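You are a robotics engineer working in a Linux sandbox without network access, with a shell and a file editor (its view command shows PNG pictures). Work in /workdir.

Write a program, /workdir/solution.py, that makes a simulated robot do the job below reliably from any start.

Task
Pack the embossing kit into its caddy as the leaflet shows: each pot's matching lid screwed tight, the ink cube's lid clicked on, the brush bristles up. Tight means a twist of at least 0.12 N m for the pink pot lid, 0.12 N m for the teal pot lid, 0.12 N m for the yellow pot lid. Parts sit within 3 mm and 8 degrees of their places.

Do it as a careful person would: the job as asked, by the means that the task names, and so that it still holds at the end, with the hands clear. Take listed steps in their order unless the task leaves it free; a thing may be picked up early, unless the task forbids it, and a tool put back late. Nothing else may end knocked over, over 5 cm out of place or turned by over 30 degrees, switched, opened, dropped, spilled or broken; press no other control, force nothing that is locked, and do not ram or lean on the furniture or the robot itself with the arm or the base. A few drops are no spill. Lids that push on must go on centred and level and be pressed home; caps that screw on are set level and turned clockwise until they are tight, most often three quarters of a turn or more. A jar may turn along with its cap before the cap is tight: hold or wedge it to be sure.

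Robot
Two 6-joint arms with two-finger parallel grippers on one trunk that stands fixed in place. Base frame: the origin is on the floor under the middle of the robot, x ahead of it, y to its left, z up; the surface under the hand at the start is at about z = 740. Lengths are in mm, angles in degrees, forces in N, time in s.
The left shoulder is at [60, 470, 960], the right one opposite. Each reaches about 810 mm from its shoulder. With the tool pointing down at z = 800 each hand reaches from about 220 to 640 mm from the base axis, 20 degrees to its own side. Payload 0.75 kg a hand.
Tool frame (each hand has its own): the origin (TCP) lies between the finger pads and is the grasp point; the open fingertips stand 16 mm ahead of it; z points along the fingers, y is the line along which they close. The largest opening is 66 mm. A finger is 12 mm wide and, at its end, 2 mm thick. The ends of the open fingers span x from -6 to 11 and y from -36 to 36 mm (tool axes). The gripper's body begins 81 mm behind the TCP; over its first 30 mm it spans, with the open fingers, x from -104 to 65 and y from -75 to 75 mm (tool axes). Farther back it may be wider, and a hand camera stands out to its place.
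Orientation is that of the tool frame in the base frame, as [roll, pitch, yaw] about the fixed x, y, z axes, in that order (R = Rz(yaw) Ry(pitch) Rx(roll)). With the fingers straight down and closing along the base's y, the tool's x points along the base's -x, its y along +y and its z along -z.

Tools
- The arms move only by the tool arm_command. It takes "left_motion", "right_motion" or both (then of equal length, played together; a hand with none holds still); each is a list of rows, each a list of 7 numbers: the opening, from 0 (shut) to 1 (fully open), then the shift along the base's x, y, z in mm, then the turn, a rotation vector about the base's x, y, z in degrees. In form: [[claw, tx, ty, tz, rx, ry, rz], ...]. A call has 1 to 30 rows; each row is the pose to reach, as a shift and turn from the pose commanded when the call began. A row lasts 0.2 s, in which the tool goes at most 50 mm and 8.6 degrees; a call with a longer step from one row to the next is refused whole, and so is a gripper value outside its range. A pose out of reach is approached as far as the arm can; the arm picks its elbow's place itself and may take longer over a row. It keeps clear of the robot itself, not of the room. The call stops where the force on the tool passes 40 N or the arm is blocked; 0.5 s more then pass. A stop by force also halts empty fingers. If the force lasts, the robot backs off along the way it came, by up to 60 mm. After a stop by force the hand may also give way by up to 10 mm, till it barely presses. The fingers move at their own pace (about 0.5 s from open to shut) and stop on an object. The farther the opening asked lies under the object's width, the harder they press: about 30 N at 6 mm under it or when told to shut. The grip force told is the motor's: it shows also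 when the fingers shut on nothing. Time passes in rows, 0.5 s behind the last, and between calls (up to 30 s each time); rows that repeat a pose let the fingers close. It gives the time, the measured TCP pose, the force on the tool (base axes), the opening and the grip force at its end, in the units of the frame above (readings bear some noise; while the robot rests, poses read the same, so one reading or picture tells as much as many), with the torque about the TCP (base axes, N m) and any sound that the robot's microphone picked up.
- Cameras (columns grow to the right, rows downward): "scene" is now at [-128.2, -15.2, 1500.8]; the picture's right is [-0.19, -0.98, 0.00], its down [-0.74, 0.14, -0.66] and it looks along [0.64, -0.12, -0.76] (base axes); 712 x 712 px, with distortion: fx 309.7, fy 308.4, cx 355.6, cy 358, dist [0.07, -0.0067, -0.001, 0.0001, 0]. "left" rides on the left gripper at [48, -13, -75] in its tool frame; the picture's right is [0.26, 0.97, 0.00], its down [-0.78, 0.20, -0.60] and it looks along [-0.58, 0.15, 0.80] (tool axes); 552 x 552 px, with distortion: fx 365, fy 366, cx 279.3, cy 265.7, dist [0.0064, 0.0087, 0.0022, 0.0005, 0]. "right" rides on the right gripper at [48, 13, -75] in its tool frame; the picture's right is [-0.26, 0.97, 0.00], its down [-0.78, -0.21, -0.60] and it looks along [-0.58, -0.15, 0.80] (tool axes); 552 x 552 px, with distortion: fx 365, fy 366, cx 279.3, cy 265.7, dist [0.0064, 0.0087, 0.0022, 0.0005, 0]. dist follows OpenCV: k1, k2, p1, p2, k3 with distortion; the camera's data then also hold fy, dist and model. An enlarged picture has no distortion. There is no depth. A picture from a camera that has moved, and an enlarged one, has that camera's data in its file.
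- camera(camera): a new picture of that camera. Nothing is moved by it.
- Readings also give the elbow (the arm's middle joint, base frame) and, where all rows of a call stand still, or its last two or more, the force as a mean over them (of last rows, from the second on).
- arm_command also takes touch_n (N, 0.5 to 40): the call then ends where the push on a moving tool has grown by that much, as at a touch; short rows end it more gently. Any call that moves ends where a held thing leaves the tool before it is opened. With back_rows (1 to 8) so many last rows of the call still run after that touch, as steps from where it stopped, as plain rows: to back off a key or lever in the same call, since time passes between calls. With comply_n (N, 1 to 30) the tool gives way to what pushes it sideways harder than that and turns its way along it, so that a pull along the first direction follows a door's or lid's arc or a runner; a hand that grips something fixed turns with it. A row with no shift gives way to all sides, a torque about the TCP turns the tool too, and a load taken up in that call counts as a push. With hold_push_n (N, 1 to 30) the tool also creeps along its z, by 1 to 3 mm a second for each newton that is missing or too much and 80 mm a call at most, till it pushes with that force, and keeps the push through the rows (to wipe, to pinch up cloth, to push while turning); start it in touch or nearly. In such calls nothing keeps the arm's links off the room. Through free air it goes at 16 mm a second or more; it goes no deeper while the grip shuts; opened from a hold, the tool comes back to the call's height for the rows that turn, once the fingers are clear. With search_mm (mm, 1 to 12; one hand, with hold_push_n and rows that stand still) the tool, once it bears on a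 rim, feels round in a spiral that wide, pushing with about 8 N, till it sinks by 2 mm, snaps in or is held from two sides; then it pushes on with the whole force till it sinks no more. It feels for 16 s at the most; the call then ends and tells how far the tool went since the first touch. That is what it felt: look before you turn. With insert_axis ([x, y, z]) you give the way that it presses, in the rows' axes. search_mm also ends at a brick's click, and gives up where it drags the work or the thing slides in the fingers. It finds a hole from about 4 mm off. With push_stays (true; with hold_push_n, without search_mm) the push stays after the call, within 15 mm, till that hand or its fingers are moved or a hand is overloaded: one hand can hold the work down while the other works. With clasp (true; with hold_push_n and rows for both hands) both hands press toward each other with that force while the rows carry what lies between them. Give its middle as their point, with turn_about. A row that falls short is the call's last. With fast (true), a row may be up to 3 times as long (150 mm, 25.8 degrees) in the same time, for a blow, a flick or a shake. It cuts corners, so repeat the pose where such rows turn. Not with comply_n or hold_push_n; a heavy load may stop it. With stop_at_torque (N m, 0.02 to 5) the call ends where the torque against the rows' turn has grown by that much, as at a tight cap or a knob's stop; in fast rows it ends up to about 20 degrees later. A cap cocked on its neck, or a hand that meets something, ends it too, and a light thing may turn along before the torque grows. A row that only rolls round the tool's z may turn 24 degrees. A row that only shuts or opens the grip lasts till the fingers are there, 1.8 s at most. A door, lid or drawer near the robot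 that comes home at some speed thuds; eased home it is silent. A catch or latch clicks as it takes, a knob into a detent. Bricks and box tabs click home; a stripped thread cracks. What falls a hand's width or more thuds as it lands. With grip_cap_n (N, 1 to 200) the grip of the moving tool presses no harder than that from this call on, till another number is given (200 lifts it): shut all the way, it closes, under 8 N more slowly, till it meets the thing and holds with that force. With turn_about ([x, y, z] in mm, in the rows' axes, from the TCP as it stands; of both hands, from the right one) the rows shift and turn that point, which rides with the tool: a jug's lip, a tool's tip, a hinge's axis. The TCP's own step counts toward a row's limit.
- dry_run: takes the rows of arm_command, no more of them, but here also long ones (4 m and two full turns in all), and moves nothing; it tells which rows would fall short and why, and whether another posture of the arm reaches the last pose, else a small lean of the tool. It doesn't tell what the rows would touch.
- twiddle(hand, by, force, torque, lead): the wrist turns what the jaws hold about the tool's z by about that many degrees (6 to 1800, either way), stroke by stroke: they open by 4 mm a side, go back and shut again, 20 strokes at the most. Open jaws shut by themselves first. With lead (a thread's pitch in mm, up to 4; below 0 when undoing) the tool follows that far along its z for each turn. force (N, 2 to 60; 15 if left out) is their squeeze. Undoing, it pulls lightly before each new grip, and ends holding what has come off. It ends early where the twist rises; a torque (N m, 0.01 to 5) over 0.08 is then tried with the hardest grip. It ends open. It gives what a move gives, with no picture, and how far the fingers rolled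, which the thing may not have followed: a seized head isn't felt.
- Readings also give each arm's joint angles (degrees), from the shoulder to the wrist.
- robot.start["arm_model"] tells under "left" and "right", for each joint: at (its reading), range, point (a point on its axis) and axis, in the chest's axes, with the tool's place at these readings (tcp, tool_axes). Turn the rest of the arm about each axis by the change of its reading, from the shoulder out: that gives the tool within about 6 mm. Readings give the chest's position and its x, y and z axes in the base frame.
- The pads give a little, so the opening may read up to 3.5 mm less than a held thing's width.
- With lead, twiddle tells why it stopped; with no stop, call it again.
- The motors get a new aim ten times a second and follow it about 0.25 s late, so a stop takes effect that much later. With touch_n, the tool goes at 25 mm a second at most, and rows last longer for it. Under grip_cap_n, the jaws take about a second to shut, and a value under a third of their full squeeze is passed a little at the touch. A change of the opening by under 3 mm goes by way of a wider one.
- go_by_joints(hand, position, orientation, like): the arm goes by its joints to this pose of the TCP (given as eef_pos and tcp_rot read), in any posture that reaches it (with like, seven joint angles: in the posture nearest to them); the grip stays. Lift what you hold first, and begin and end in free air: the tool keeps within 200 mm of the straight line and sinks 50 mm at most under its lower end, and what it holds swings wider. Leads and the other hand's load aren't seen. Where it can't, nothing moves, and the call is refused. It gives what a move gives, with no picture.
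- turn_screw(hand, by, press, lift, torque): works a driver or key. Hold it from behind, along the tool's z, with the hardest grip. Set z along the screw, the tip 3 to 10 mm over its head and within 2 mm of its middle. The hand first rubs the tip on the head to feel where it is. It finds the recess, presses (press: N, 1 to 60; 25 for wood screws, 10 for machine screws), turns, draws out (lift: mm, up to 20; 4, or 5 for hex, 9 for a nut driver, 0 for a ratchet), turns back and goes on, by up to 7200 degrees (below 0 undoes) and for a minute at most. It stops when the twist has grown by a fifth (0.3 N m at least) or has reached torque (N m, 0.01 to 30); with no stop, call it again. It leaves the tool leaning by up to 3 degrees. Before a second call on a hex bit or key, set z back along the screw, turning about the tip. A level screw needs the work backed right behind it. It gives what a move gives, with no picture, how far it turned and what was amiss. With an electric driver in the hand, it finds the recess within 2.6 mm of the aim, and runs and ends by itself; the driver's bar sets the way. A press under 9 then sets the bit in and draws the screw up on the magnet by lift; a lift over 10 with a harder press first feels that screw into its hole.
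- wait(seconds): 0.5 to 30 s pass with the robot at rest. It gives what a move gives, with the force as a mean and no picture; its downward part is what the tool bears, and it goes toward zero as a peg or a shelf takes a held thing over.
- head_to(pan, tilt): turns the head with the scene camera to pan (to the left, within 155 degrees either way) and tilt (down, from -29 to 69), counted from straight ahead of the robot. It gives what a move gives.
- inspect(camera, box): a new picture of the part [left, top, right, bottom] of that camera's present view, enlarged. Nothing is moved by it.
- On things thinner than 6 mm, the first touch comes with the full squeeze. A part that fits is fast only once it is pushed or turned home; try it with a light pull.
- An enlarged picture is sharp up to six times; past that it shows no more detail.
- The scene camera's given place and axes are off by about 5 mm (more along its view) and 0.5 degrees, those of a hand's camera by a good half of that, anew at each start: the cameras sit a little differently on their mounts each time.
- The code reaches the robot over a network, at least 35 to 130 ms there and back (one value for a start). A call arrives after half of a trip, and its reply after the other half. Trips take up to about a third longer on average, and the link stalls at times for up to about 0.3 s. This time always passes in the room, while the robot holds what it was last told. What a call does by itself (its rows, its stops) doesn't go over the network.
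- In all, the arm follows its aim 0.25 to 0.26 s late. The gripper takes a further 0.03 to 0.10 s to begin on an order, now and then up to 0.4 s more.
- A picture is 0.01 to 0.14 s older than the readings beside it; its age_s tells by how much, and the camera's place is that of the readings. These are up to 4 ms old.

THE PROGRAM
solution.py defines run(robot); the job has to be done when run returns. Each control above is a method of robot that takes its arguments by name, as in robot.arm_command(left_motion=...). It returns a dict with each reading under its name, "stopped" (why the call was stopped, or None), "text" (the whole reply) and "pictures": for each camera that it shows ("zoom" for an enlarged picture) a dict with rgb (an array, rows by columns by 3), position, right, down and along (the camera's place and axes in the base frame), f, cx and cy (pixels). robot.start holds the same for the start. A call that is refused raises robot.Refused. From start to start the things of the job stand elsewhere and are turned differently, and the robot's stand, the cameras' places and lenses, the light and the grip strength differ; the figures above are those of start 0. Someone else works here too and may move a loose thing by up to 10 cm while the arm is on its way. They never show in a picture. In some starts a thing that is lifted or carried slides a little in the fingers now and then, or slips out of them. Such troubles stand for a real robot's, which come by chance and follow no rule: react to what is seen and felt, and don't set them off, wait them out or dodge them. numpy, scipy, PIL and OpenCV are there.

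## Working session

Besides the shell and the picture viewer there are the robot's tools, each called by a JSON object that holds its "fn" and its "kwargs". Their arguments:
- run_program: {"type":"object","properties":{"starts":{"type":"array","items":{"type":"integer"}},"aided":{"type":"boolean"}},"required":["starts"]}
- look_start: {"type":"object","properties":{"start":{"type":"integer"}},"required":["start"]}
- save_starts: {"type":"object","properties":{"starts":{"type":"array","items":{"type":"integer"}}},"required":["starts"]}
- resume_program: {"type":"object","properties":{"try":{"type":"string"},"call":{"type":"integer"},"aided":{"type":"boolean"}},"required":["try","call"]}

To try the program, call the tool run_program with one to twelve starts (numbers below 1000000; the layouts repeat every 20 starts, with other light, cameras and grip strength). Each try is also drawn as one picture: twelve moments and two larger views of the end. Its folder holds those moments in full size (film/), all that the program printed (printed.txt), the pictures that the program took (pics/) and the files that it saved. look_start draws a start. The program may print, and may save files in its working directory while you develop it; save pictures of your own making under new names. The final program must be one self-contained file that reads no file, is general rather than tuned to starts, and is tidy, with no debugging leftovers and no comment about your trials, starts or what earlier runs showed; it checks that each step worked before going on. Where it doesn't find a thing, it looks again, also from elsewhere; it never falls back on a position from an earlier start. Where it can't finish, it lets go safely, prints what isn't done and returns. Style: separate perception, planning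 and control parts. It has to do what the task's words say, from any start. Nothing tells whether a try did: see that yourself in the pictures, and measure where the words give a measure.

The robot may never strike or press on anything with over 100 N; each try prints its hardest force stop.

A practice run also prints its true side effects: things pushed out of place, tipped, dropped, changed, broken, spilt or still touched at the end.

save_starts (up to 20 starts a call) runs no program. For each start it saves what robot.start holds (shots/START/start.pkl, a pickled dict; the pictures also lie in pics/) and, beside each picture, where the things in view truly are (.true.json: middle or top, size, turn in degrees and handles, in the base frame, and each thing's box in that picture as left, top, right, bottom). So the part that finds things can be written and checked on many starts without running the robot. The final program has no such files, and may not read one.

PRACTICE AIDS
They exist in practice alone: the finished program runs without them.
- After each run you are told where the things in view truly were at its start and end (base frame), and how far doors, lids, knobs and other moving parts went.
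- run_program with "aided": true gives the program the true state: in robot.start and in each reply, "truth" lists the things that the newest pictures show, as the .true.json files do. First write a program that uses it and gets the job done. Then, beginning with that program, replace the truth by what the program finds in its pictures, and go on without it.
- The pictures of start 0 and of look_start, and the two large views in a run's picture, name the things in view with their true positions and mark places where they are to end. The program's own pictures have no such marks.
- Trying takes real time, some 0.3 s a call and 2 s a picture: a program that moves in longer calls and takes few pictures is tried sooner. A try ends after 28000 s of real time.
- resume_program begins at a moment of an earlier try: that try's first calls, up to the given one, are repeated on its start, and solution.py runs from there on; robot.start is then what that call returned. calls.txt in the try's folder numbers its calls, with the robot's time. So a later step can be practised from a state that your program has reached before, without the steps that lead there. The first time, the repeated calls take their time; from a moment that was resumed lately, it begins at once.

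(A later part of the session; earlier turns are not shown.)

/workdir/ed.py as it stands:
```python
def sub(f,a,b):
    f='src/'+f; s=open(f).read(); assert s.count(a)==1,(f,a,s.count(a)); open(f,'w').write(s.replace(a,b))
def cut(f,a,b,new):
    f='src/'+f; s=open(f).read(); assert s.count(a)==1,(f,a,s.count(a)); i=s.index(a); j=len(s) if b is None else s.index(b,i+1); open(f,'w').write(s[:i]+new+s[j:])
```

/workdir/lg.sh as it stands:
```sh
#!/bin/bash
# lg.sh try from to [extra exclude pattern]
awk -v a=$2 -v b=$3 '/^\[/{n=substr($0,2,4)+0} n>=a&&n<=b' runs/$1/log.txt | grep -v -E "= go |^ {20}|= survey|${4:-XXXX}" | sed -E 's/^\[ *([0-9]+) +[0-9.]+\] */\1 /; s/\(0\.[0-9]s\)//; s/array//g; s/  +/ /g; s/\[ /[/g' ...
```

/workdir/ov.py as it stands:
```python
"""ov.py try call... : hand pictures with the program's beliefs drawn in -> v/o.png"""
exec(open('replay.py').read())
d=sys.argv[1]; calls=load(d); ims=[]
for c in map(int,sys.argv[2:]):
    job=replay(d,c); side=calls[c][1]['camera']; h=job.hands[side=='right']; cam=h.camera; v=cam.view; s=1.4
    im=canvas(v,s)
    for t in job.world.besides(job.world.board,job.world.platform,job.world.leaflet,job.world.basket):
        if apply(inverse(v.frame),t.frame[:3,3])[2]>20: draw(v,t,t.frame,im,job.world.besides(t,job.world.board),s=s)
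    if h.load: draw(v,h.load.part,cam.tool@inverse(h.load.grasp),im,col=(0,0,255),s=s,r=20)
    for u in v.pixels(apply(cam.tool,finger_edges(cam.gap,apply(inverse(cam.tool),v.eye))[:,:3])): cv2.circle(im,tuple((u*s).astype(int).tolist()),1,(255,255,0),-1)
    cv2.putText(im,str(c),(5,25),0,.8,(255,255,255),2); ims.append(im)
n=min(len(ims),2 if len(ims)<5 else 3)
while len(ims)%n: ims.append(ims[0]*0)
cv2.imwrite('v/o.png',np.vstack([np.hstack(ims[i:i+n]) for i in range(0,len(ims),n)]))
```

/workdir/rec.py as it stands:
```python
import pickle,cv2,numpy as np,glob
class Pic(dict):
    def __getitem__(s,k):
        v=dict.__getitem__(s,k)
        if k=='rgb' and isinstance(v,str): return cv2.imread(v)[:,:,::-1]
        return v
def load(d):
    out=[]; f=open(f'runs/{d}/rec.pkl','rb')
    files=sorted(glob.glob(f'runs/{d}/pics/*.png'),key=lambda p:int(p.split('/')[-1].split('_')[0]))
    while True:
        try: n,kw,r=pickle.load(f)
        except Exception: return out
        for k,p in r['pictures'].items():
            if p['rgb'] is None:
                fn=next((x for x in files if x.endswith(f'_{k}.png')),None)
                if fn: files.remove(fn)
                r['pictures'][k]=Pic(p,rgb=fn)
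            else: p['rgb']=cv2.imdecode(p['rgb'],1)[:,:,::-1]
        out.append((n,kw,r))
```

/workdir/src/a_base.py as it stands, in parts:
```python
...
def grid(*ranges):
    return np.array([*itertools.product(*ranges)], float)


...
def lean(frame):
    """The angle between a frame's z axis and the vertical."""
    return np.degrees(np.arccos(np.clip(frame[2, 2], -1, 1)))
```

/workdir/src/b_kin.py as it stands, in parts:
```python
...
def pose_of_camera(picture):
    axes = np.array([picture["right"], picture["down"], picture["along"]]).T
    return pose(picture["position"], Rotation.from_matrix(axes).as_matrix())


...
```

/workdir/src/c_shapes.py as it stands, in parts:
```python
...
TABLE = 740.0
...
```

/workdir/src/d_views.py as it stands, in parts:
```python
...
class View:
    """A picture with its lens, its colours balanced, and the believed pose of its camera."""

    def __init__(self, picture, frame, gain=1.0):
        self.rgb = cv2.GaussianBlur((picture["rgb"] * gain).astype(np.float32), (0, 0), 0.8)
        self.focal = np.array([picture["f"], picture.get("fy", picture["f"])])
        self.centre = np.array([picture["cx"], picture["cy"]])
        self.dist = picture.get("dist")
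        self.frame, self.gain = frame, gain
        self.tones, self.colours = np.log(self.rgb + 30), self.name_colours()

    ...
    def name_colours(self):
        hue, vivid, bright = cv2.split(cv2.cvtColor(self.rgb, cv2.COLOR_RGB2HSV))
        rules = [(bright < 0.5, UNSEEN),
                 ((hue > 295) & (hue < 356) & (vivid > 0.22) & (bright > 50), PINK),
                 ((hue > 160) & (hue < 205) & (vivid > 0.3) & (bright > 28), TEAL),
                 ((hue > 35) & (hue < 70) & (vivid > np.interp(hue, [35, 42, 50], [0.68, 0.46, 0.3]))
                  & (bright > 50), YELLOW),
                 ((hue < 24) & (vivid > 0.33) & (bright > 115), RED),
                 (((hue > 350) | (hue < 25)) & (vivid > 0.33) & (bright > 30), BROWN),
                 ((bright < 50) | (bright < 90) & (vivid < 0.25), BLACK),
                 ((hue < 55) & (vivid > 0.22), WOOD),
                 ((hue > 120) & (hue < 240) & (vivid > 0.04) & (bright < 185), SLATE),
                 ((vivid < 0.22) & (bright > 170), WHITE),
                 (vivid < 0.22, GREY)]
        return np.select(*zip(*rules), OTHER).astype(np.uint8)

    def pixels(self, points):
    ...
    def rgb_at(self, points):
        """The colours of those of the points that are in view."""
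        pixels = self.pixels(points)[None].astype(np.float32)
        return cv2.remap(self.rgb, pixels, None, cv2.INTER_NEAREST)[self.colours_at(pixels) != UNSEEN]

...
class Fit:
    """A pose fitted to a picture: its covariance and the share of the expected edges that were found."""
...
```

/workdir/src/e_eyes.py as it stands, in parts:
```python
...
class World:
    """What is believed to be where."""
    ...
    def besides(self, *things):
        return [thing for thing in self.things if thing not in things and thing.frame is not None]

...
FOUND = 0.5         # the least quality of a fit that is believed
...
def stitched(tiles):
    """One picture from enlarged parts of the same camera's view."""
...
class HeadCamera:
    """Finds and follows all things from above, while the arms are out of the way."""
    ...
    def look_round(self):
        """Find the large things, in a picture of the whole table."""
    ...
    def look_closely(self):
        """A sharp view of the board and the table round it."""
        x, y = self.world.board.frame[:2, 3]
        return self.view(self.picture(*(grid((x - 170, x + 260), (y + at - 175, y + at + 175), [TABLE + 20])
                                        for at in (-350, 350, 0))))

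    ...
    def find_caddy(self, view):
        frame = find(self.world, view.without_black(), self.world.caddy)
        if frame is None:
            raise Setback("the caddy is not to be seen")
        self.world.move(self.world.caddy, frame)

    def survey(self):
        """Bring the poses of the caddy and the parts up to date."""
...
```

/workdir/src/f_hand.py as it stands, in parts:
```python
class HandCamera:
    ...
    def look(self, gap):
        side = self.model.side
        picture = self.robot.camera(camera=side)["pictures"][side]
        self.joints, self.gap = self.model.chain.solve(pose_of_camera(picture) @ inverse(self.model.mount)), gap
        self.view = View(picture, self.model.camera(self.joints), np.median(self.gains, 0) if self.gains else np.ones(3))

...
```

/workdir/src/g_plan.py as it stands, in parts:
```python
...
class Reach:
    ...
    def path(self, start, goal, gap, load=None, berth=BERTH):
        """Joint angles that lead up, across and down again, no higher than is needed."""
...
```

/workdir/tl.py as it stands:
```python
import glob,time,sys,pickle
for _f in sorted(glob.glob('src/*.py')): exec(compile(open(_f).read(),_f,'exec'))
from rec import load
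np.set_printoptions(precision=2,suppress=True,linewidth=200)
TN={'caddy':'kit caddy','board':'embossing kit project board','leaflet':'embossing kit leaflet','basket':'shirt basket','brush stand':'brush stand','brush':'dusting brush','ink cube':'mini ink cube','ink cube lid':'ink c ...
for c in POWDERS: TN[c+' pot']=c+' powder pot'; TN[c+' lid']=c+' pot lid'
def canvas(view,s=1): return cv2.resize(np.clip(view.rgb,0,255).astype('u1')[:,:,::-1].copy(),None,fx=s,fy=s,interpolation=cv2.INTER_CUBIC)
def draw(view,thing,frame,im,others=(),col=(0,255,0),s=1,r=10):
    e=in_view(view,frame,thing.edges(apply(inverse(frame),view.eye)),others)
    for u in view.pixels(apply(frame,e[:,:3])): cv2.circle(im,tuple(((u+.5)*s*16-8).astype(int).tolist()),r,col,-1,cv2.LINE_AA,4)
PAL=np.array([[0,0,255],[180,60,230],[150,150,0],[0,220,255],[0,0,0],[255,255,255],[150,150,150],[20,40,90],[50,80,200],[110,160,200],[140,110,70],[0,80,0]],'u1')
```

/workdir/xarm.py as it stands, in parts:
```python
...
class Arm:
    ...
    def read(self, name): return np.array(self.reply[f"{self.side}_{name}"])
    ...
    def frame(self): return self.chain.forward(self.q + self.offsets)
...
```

```bash
cd /workdir && cat > t4.py <<'EOF'
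"""t4.py [round] [start...] : first survey offline on the recorded first looks; 'round' redoes the large things"""
import os; os.environ['OMP_NUM_THREADS']='1'
exec(open('tl.py').read()); cv2.setNumThreads(1)
from multiprocessing import Pool
D={}
for d in sorted(glob.glob('runs/*/state_0.pkl')):
    d=d.split('/')[1]
    if int(d[:3])>=24 and len(glob.glob(f'runs/{d}/pics/000_scene.png')): D[d.split('start')[1]]=d
Q={}; _bf=best_fit
def best_fit(w,v,th,*a,**k):
    f=_bf(w,v,th,*a,**k)
    if f.quality>=Q.get(th.name,Fit(None)).quality: Q[th.name]=f
    return f
def setup(s,redo=False):
    R=load(D[s]); T={}
    for n,k,r in R[:14]:
        for t in r.get('truth',[]): T.setdefault(t['name'],t)
    if not T: T=setup(str(20+int(s)%20))[2]
    class Rb: start=R[0][2]
    w=World(); H=HeadCamera(Rb,w); P=[r['pictures']['zoom'] for n,k,r in R if n=='inspect']
    H.picture=lambda *a: stitched(P[:1]) if len(a)==1 else stitched(P[1:4])
    c=f'/tmp/round{s}.pkl'
    if redo or not os.path.exists(c):
        H.look_round(); H.find_caddy(H.look_closely()); pickle.dump((H.wide.frame,H.gain,[t.frame for t in w.things]),open(c,'wb'))
    H.wide.frame,H.gain,fr=pickle.load(open(c,'rb'))
    for t,f in zip(w.things,fr): t.frame=f
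    return w,H,T
def one(s):
    Q.clear()
    try: w,H,T=setup(s,'round' in sys.argv); t1=time.time(); H.survey()
    except Setback as e: return f'== {s} {e}'
    v=H.look_closely(); out=['== %s survey %.0fs'%(s,time.time()-t1)]
    ok=[th for th in w.parts if th.frame is not None and TN[th.name] in T]
    A=np.array([[1,T[TN[th.name]]['centre'][1]/300] for th in ok]); B=np.array([(th.frame[:3,3]-T[TN[th.name]]['centre'])[:2] for th in ok])
    co=least_squares(lambda c:(A@c.reshape(2,2)-B).ravel(),np.zeros(4),loss='soft_l1',f_scale=.5).x.reshape(2,2)
    off=lambda t:np.r_[np.array([1,t['centre'][1]/300])@co,0]
    for th in w.things[1:]:
        t=T.get(TN[th.name]); f=Q.get(th.name,Fit(None)); big=th in(w.leaflet,w.basket,w.board)
        if th.frame is None: out.append(f'{th.name} NOT FOUND sup {f.support:.2f} like {f.likeness:.2f} doubt {f.doubt:.2f}')
        elif t:
            e=th.frame[:3,3]-t['centre']-off(t)
            if (np.linalg.norm(e[:2])>20 if big else f.quality<.6 or np.linalg.norm(e[:2+(th is not w.stand)])>2.5 or abs(t['tilt']-lean(th.frame))>3):
                out.append(f'{th.name} {e.round(1)} lean {lean(th.frame):.0f}/{t["tilt"]} sup {f.support:.2f} like {f.likeness:.2f} shown {f.shown:.2f} doubt {f.doubt:.2f}')
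    im=canvas(v)
    for th in w.besides(w.platform): draw(v,th,th.frame,im,w.besides(th,w.board))
    cv2.imwrite(f'v/s{s}.png',im)
    pickle.dump({t.name:t.frame for t in w.things},open(f'/tmp/w{s}.pkl','wb'))
    row=[]
    for th in w.parts:
        u=np.clip(v.pixels(T[TN[th.name]]['centre']+off(T[TN[th.name]])).astype(int),52,np.array(v.rgb.shape[1::-1])-53); l,t,r,b=u[0]-52,u[1]-52,u[0]+52,u[1]+52
        c=View(dict(rgb=v.rgb[t:b,l:r],f=v.focal[0],cx=v.centre[0]-l,cy=v.centre[1]-t),v.frame); a=canvas(c,2); a0=a.copy()
        if th.frame is not None: draw(c,th,th.frame,a,w.besides(th,w.board),s=2)
        row.append(np.vstack([a0,a,cv2.resize(PAL[v.colours[t:b,l:r]],(208,104),interpolation=0)]))
    cv2.imwrite(f'v/r{s}.png',np.hstack(row))
    return '\n   '.join(out)
if __name__=='__main__':
    with Pool(2) as p:
        for o in p.imap(one,[a for a in sys.argv[1:] if a.isdigit()] or sorted(D,key=int)): print(o,flush=True)
EOF
time python t4.py
```

```text
== 20 survey 13s
   leaflet [-23.2  -0.2  -0.3] lean 63/0 sup 0.00 like 0.00 shown 0.00 doubt 0.00
== 21 survey 10s
   leaflet [-22.6   4.7  -0.3] lean 63/0 sup 0.00 like 0.00 shown 0.00 doubt 0.00
   teal pot [-0.2  0.  -0. ] lean 0/0 sup 0.74 like 0.47 shown 1.00 doubt 0.01
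   yellow pot [ 0.4 -1.3 -0. ] lean 90/90 sup 0.65 like 0.42 shown 1.00 doubt 0.01
== 22 survey 12s
   leaflet [-23.4   0.1  -0.3] lean 63/0 sup 0.00 like 0.00 shown 0.00 doubt 0.00
   teal pot [-0.1  0.3 -0. ] lean 0/0 sup 0.74 like 0.45 shown 1.00 doubt 0.01
== 23 survey 11s
   leaflet [-22.3  -0.8  -0.3] lean 63/0 sup 0.00 like 0.00 shown 0.00 doubt 0.00
== 24 survey 11s
   leaflet [-23.   -0.9  -0.3] lean 63/0 sup 0.00 like 0.00 shown 0.00 doubt 0.00
== 25 survey 10s
   leaflet [-24.1  -0.1  -0.3] lean 63/0 sup 0.00 like 0.00 shown 0.00 doubt 0.00
== 26 survey 11s
== 27 survey 10s
== 28 the caddy is not to be seen
== 29 survey 12s
   leaflet [-22.8   4.7  -0.3] lean 63/0 sup 0.00 like 0.00 shown 0.00 doubt 0.00
   pink pot [ 0.5 -0.6 -0. ] lean 90/90 sup 0.62 like 0.56 shown 1.00 doubt 0.00
== 30 survey 10s
   leaflet [-22.9  -0.2  -0.3] lean 63/0 sup 0.00 like 0.00 shown 0.00 doubt 0.00
== 31 survey 9s
== 32 survey 10s
== 33 survey 12s
   leaflet [-21.6  -3.5  -0.3] lean 63/0 sup 0.00 like 0.00 shown 0.00 doubt 0.00
   teal lid [-18.2   7.3  17.4] lean 70/19 sup 0.88 like 0.99 shown 1.00 doubt 0.03
== 34 survey 10s
== 35 survey 10s
== 36 survey 10s
== 37 survey 14s
   leaflet [-22.8  -1.5  -0.3] lean 63/0 sup 0.00 like 0.00 shown 0.00 doubt 0.00
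   ink cube lid [-96.4 457.9  17.1] lean 61/0 sup 0.84 like 0.95 shown 1.00 doubt 0.00
== 38 survey 15s
   leaflet [-23.    1.9  -0.3] lean 63/0 sup 0.00 like 0.00 shown 0.00 doubt 0.00
== 39 survey 11s
real	3m25.674s
user	6m26.796s
sys	0m2.257s
```

```bash
cd /workdir && cat > /tmp/a.py <<'EOF'
import sys; sys.argv=['x']
exec(open('t4.py').read().split("if __name__")[0])
R=load(D['28'])
class Rb: start=R[0][2]
w=World(); H=HeadCamera(Rb,w); P=[r['pictures']['zoom'] for n,k,r in R if n=='inspect']
H.picture=lambda *a: stitched(P[:1]) if len(a)==1 else stitched(P[1:4])
H.look_round(); v=H.look_closely(); print(H.gain,[ (t.name,t.frame[:3,3]) for t in w.besides()])
raw=stitched(P[1:4])['rgb'][:,:,::-1]
cv2.imwrite('v/a.png',np.vstack([raw[120:620],PAL[v.colours][120:620]]))
for p in ([501,-55,771],[501,-199,761],[405,-245,761],[478,-287,761],[484,-350,771],[300,-100,740],[595,-366,761]): 
    u=v.pixels(np.array(p)).astype(int); print(p,raw[u[1],u[0],::-1],v.rgb[u[1],u[0]])
EOF
python /tmp/a.py
```

```text
[0.63 0.66 0.69] [("robot's platform", array([-35. ,   0. , 787.5])), ('board', array([468.67, -57.09, 744.5 ])), ('basket', array([ 703.23, -579.19,  797.5 ]))]
[501, -55, 771] [255 254 194] [160.26 166.71 133.44]
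[501, -199, 761] [255 161 241] [160.22 105.29 165.03]
[405, -245, 761] [255 254 130] [160.3  166.89  89.37]
[478, -287, 761] [ 47 212 229] [ 29.3  138.93 156.77]
[484, -350, 771] [253 163 122] [159.44 107.08  84.03]
[300, -100, 740] [253 253 198] [159.77 166.01 136.21]
[595, -366, 761] [255 255 254] [160.12 166.88 174.11]
```

View /workdir/v/a.png

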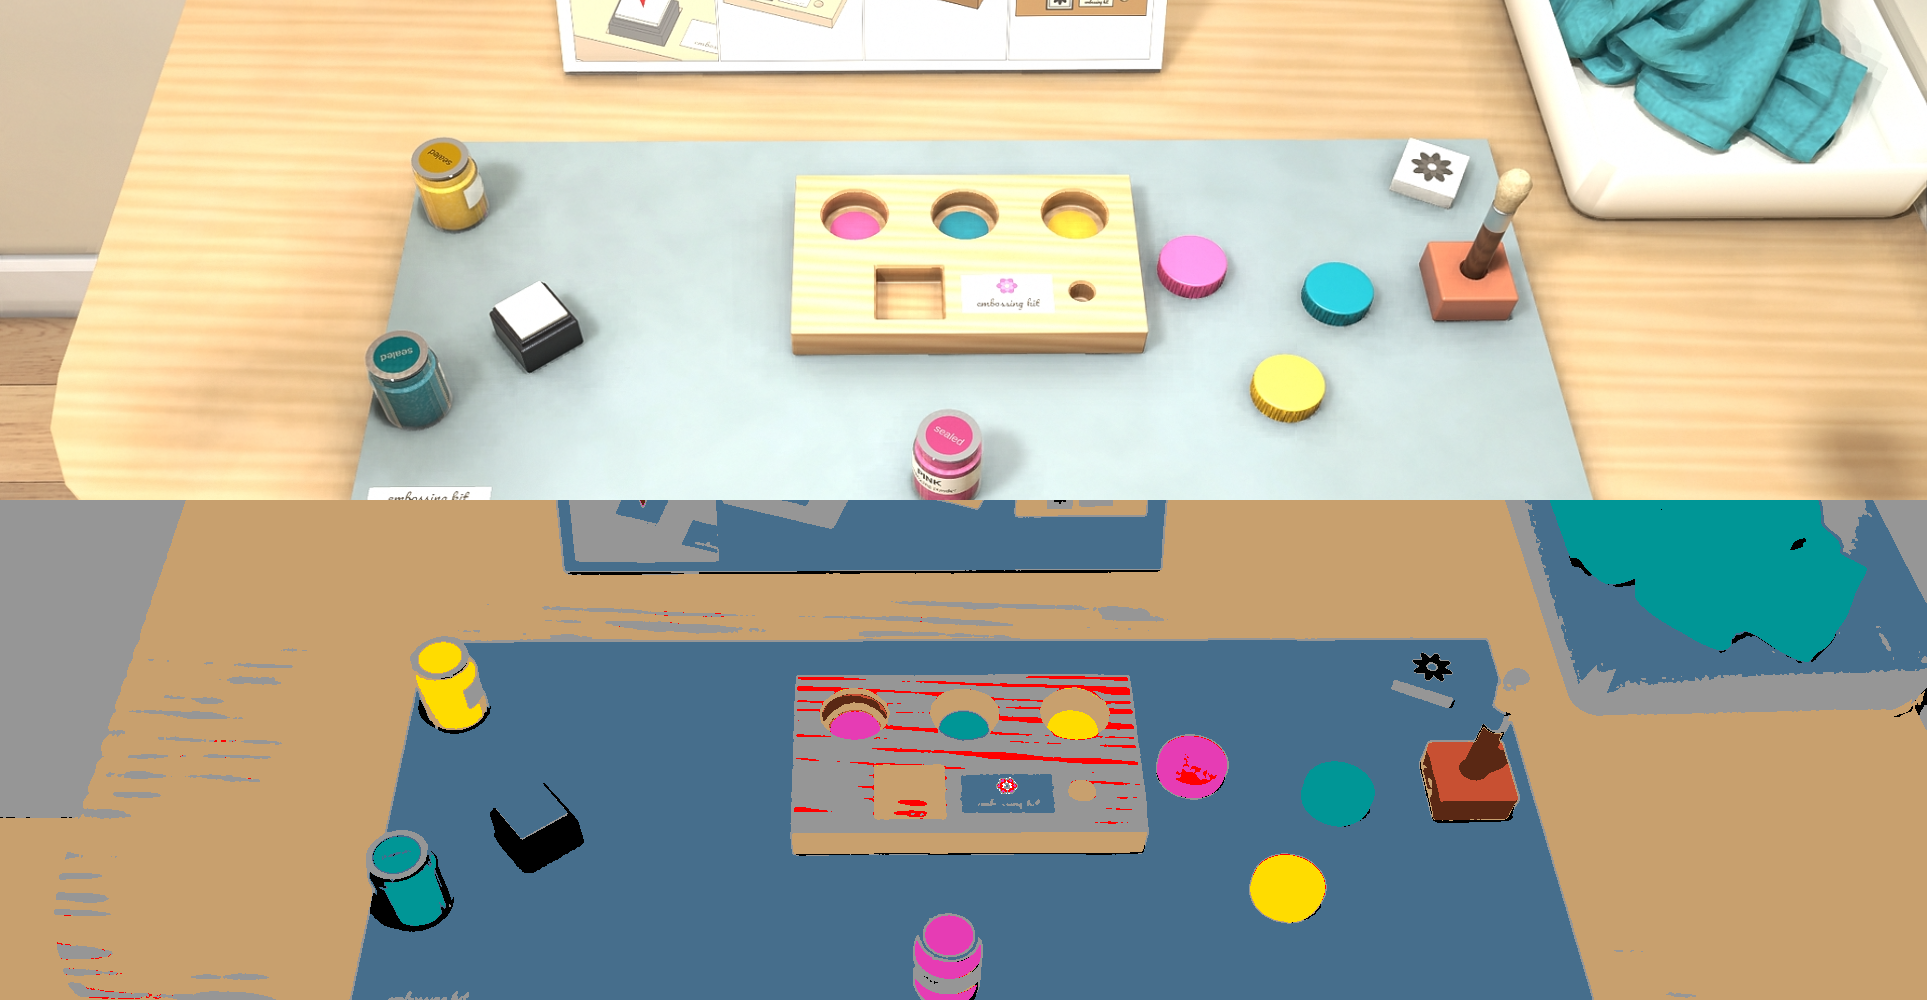

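```bash
cd /workdir && cat > /tmp/e.py <<'EOF'
from ed import *
sub('d_views.py','''        hue, vivid, bright = cv2.split(cv2.cvtColor(self.rgb, cv2.COLOR_RGB2HSV))
''','''        red, green, blue = cv2.split(self.rgb)
        overexposed = red > 248 * self.gain[0]
        red = np.where(overexposed, np.maximum(red, 1.13 * green), red)
        hue, vivid, bright = cv2.split(cv2.cvtColor(cv2.merge([red, green, blue]), cv2.COLOR_RGB2HSV))
''')
sub('d_views.py','(hue > 295)','(hue > 280)')
sub('d_views.py','frame, gain=1.0)','frame, gain=np.ones(3))')
sub('f_hand.py','np.median(self.gains, 0) if self.gains else np.ones(3))','np.median(self.gains or [np.ones(3)], 0))')
EOF
PYTHONPATH=. python /tmp/e.py; cat > /tmp/a.py <<'EOF'
exec(open('tl.py').read())
for s in range(20):
    st=pickle.load(open(f'shots/{s}/start.pkl','rb')); p=st['pictures']['scene']; v=View(p,pose_of_camera(p))
    a=v.rgb_at(grid(range(300,600,10),range(-450,350,10),[TABLE]))
    print(s,np.percentile(a,70,axis=0).round(),end='; ')
EOF
python /tmp/a.py; python t4.py 28 37
```

```text
0 [137. 138. 120.]; 1 [147. 149. 139.]; 2 [151. 128.  98.]; 3 [105. 107. 101.]; 4 [119. 121. 109.]; 5 [176. 177. 149.]; 6 [150. 145. 128.]; 7 [148. 153. 147.]; 8 [166. 174. 164.]; 9 [145. 143. 125.]; 10 [131. 134. 127.]; 11 [179. 171. 157.]; 12 [142. 147. 133.]; 13 [145. 152. 138.]; 14 [142. 140. 124.]; 15 [147. 141. 119.]; 16 [164. 152. 128.]; 17 [127. 134. 125.]; 18 [165. 166. 157.]; 19 [172. 161. 136.]; == 28 survey 16s
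   leaflet [-22.7  -0.4  -0.3] lean 63/0 sup 0.00 like 0.00 shown 0.00 doubt 0.00
== 37 survey 15s
   leaflet [-22.8  -1.5  -0.3] lean 63/0 sup 0.00 like 0.00 shown 0.00 doubt 0.00
   ink cube lid [-96.4 457.9  17.1] lean 61/0 sup 0.84 like 0.95 shown 1.00 doubt 0.00
```

View /workdir/v/s37.png

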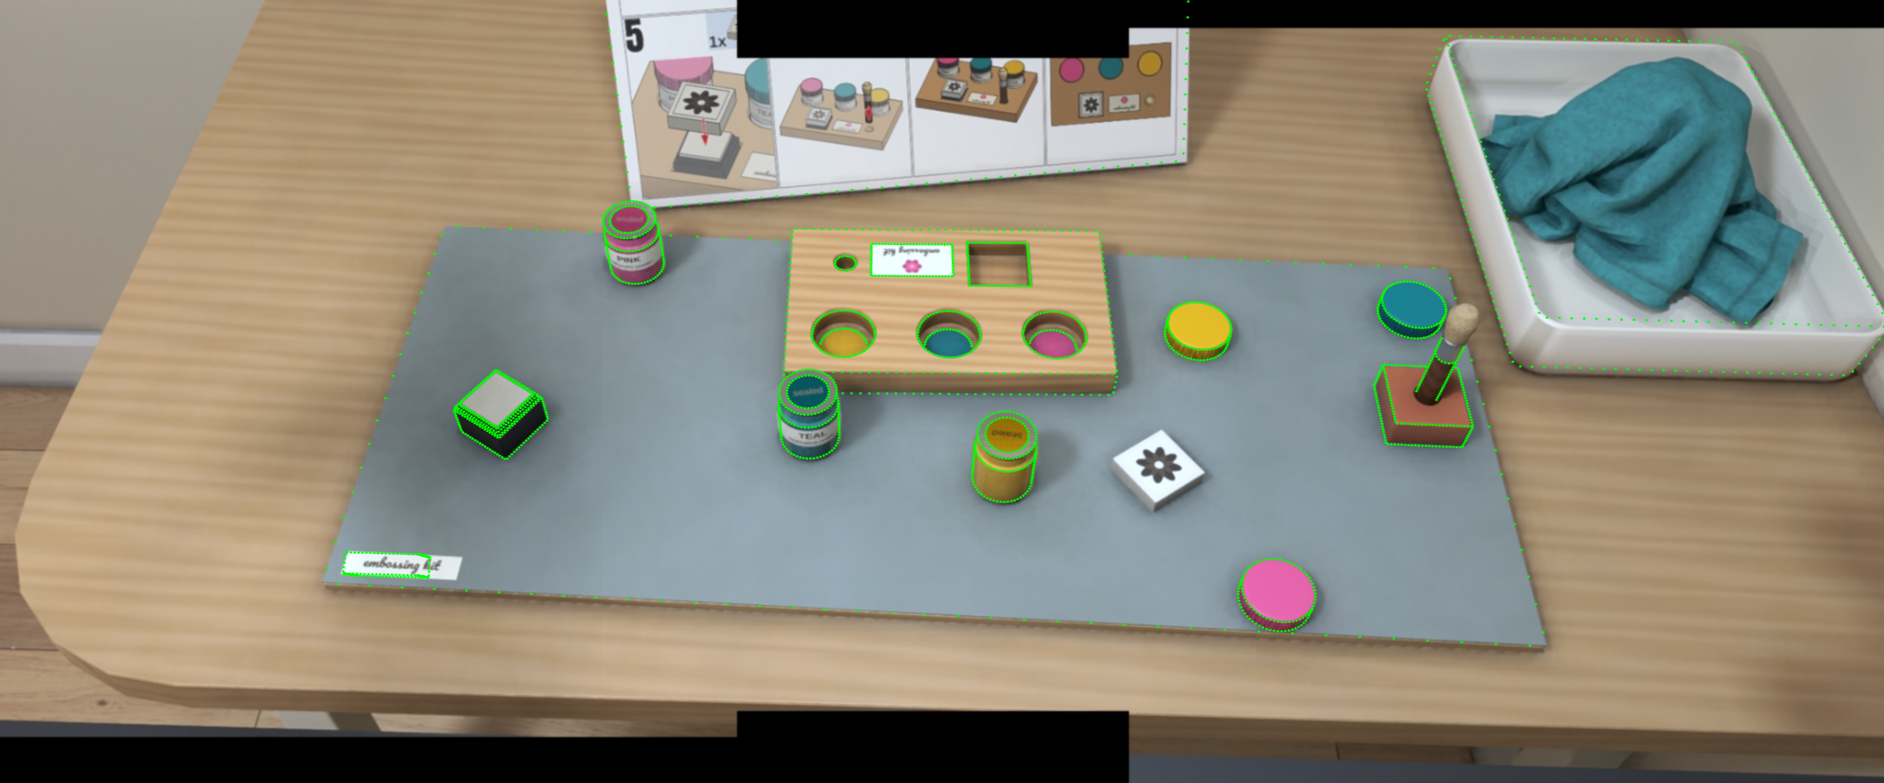

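```bash
cd /workdir && ./lg.sh 019_start13 265 700 'calibrate|lower|home_in|twist|press' | cut -c1-190 | grep -v -E 'close_on' | head -90
```

```text
266 = let_go true (([328., -79., 801.]), 71.0, 0) in caddy [-69.12 32.12 41. ] 
266 STEP
271 carry teal lid
271 pick right Hold(teal lid,right,pitch -60,cost 2.8)
273 = measure teal lid sup 0.95 like 1.00 shown 1.00 doubt 0.01 at [603.3 -296.2 751.3] lean 19.4 ERR [0.9 -0.9 -0.9] tilt 19 
283 = grasp_on change [3.4 0. -2.5 -0.2 8.1 0.4] sup [0.44, 0.44, 0.55, 0.21, 0.3] at [598.5 -295.8 768.8] lean 28.7 ERR [-0.4 2.7 -1.4] tilt 19 
283 put right None
283 !! put the hand has no room at the teal lid
283 STEP
283 carry_on right
288 = grasp_on change [1.1 0. -2.2 -0.1 -0.7 0.2] sup [0.56, 0.44, 0.33, 0.22, 0.33] at [596.3 -295.4 770.3] lean 28.0 ERR [-1.1 4.9 0. ] tilt 19 
288 put right <[553.7 -288.9 770.5] lean 90>
288 hover right <[553.7 -288.9 770.5] lean 90> <[549. -280.9 773.8] lean 158> 19
291 = grasp_on change [-2.1 -0.1 -2.6 -0.1 -8.9 0.3] sup [0.52, 0.92, 0.36, 0.32, 0.35] at [551.1 -285.9 790.4] lean 81.1 ERR [-0.6 -1.4 8.1] tilt 81 
293 = grasp_on change [0. -0. -0.2 0.1 -0.1 -0.1] sup [0.94, 0.94, 0.53, 0.21, 0.39] at [554.6 -288.5 791. ] lean 90.1 ERR [0.4 -0.3 7.6] tilt 90 
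304 = let_go true (([557., -288., 770.]), -150.0, 90) in caddy [-151.37 -266.8 10. ] 
304 STEP
310 carry teal lid
310 pick right Hold(teal lid,right,pitch 40,cost 2.6)
312 = measure teal lid sup 0.94 like 0.97 shown 1.00 doubt 0.01 at [561.2 -288. 769.9] lean 90.0 ERR [-0.7 -1.5 0.6] tilt 90 
323 = grasp_on change [-0. -0.4 0.7 0.1 2.9 0.1] sup [0.83, 0.83, 0.79, 0.67, 0.68] at [560.2 -288.5 785.8] lean 86.5 ERR [-1.6 -3.1 -0.4] tilt 89 
323 put right None
325 = grasp_on change [0.8 0.2 -1.6 -0. 0.4 -0.1] sup [0.93, 0.95, 0.96, 0.95, 0.69] at [420.8 -66.2 866.8] lean 0.6 ERR [0.6 0.6 -0.9] tilt 3 
325 = measure teal pot sup 0.91 like 0.51 shown 0.76 doubt 0.00 at [363.3 -16. 779.7] lean 0.5 ERR [-0.4 0.5 -0.1] tilt 0 
325 hover right <[363.3 -15.8 800.7] lean 1> <[369.1 -21.2 810.5] lean 142> 19
327 = grasp_on change [-0. -0. -0. -0. -0.4 -0. ] sup [0.96, 0.97, 0.9, 0.97, 0.65] at [363.9 -15.4 819.1] lean 0.9 ERR [-0.4 -0.2 -0.8] tilt 4 
338 = let_go true (([362., -17., 805.]), -177.0, 0) in caddy [0.22 30.41 45. ] 
338 STEP
343 fasten teal lid
343 screw_on left teal lid <[366.3 -12.3 814.1] lean 179> 240
346 = measure teal lid sup 0.80 like 0.96 shown 1.00 doubt 0.00 at [364.4 -15.3 803.9] lean 1.1 ERR [0.5 0.5 -1. ] tilt 0 
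360 = let_go true (([361., -16., 803.]), -53.0, 0) in caddy [0.65 31.76 43. ] 
363 = measure teal lid sup 0.76 like 0.95 shown 1.00 doubt 0.00 at [364.1 -15.2 802.5] lean 0.5 ERR [0. -0.5 -0.4] tilt 0 
377 = let_go true (([361., -16., 802.]), 79.0, 0) in caddy [-0.78 31.3 42. ] 
380 = measure teal lid sup 0.81 like 0.94 shown 1.00 doubt 0.00 at [363.5 -14.9 801.5] lean 0.9 ERR [1.5 0.6 -0.4] tilt 0 
393 = let_go true (([362., -16., 801.]), -160.0, 0) in caddy [-0.31 30.41 41. ] 
393 STEP
399 carry yellow lid
399 pick right Hold(yellow lid,right,pitch -10,cost 0.8)
401 = measure yellow lid sup 0.96 like 1.00 shown 1.00 doubt 0.22 at [325.3 -257.9 755.1] lean 19.1 ERR [-0.2 2.8 0.7] tilt 0 
413 = grasp_on change [-0. -0.2 -0.5 0.4 18.6 -0.1] sup [0.36, 0.43, 0.89, 0.42, 0.9] at [326.5 -257.6 775.6] lean 0.5 ERR [-0.7 2.3 0.2] tilt 0 
413 put right None
415 = grasp_on change [-0.3 -0.1 0.8 0. -0.3 -0. ] sup [0.91, 0.91, 0.91, 0.36, 0.24] at [365.3 38.4 895.6] lean 0.2 ERR [2.2 -1.8 -0.4] tilt 1 
415 = measure yellow pot sup 0.91 like 0.64 shown 0.84 doubt 0.00 at [396.7 47.8 780.4] lean 1.5 ERR [1.3 -0.6 0.4] tilt 0 
415 hover right <[397.3 47.8 801.4] lean 2> <[393.9 46.7 813.8] lean 152> 19
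417 = grasp_on change [-0.3 0.1 0.7 0.1 -0.8 -0.1] sup [0.75, 0.5, 0.76, 0.45, 0.35] at [397.4 49. 820.3] lean 0.9 ERR [2.3 -2. -0.7] tilt 3 
432 = let_go true (([393., 46., 805.]), 117.0, 0) in caddy [69.53 30.94 45. ] 
432 STEP
438 fasten yellow lid
438 screw_on left yellow lid <[397.3 50.6 814.5] lean 180> 240
440 = measure yellow lid sup 0.93 like 0.99 shown 1.00 doubt 0.00 at [395.7 47.7 803.5] lean 0.5 ERR [0.8 0. -1.5] tilt 0 
452 = let_go true (([393., 48., 803.]), -125.0, 0) in caddy [70.88 30.5 43. ] 
455 = measure yellow lid sup 0.92 like 0.98 shown 1.00 doubt 0.00 at [395. 49.1 802.7] lean 0.9 ERR [0.4 1.7 -0.2] tilt 0 
469 = let_go true (([391., 50., 801.]), -2.0, 0) in caddy [70.42 31.39 41. ] 
472 = measure yellow lid sup 0.92 like 0.98 shown 0.99 doubt 0.00 at [393.6 50.5 802.4] lean 0.8 ERR [1.4 2.8 1.5] tilt 0 
472 !! screw_on the yellow lid is askew
472 STEP
476 fasten yellow lid
476 screw_on left yellow lid <[394.5 54.7 811.5] lean 180> 240
478 = measure yellow lid sup 0.92 like 0.98 shown 1.00 doubt 0.00 at [393.5 51.4 800.7] lean 0.9 ERR [0.1 -0.1 -0.2] tilt 0 
492 = let_go true (([390., 52., 801.]), 118.0, 0) in caddy [70.42 31.39 41. ] 
495 = measure yellow lid sup 0.93 like 0.98 shown 1.00 doubt 0.00 at [392.9 52.7 801.7] lean 1.1 ERR [1. 1. 0.7] tilt 0 
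510 = let_go true (([390., 53., 801.]), -123.0, 0) in caddy [70.42 31.39 41. ] 
513 = measure yellow lid sup 0.88 like 0.97 shown 0.98 doubt 0.00 at [392.2 53.7 802.4] lean 1.4 ERR [1.6 2.1 1.4] tilt 0 
513 !! screw_on the yellow lid is askew
513 STEP
517 fasten yellow lid
517 screw_on left yellow lid <[393. 57.9 811.3] lean 179> 240
519 = measure yellow lid sup 0.90 like 0.97 shown 1.00 doubt 0.00 at [392.1 54.4 800.9] lean 0.9 ERR [0.2 -0.2 -0.1] tilt 0 
533 = let_go true (([388., 55., 801.]), -3.0, 0) in caddy [69.97 32.28 41. ] 
536 = measure yellow lid sup 0.90 like 0.98 shown 1.00 doubt 0.00 at [390.7 56. 801.6] lean 1.1 ERR [1.5 0.9 0.6] tilt 0 
550 = let_go true (([388., 57., 801.]), 116.0, 0) in caddy [70.42 31.39 41. ] 
553 = measure yellow lid sup 0.90 like 0.98 shown 0.94 doubt 0.00 at [390.6 57.1 802.3] lean 1.2 ERR [1.9 2.4 1.4] tilt 0 
553 !! screw_on the yellow lid is askew
553 STEP
557 fasten yellow lid
557 screw_on left yellow lid <[391.1 61.3 812.2] lean 180> 240
559 = measure yellow lid sup 0.91 like 0.98 shown 1.00 doubt 0.00 at [390.4 58.1 800.7] lean 0.7 ERR [0.5 -0.5 -0.2] tilt 0 
574 = let_go true (([388., 58., 801.]), -125.0, 0) in caddy [69.99 30.05 41. ] 
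577 = measure yellow lid sup 0.91 like 0.98 shown 1.00 doubt 0.00 at [390.5 59.2 801.7] lean 1.0 ERR [2. 1.2 0.8] tilt 0 
590 = let_go true (([387., 59., 801.]), -4.0, 0) in caddy [70.42 31.39 41. ] 
593 = measure yellow lid sup 0.88 like 0.98 shown 1.00 doubt 0.00 at [389.7 59.9 801.9] lean 1.2 ERR [1.9 0.9 0.9] tilt 0 
606 = let_go true (([387., 60., 801.]), 117.0, 0) in caddy [70.88 30.5 41. ] 
606 STEP
612 carry ink cube
612 pick left Hold(ink cube,left,pitch 20,cost 1.7)
614 = measure ink cube sup 0.82 like 0.52 shown 1.00 doubt 0.00 at [331.1 177.2 763.2] lean 0.0 ERR [-0.3 1.2 0.1] tilt 0 
626 = grasp_on change [-0.2 0. -0.3 0.5 2.5 -0. ] sup [0.8, 0.8, 0.8, 0.8, 0.79] at [330.8 177.6 784.4] lean 2.6 ERR [-0.1 1.6 -0.7] tilt 0 
626 put left None
629 = grasp_on change [-0.6 -0.1 1.7 -0.4 -0.7 -0.2] sup [0.77, 0.77, 0.77, 0.77, 0.38] at [357.5 -40.8 855.8] lean 1.0 ERR [0.7 -0.3 0. ] tilt 2 
```

```bash
cd /workdir && python ov.py 019_start13 283 291 312 401 413 125 2>&1 | tail -3
```

```text
Setback: the hand has no room at the teal lid
```

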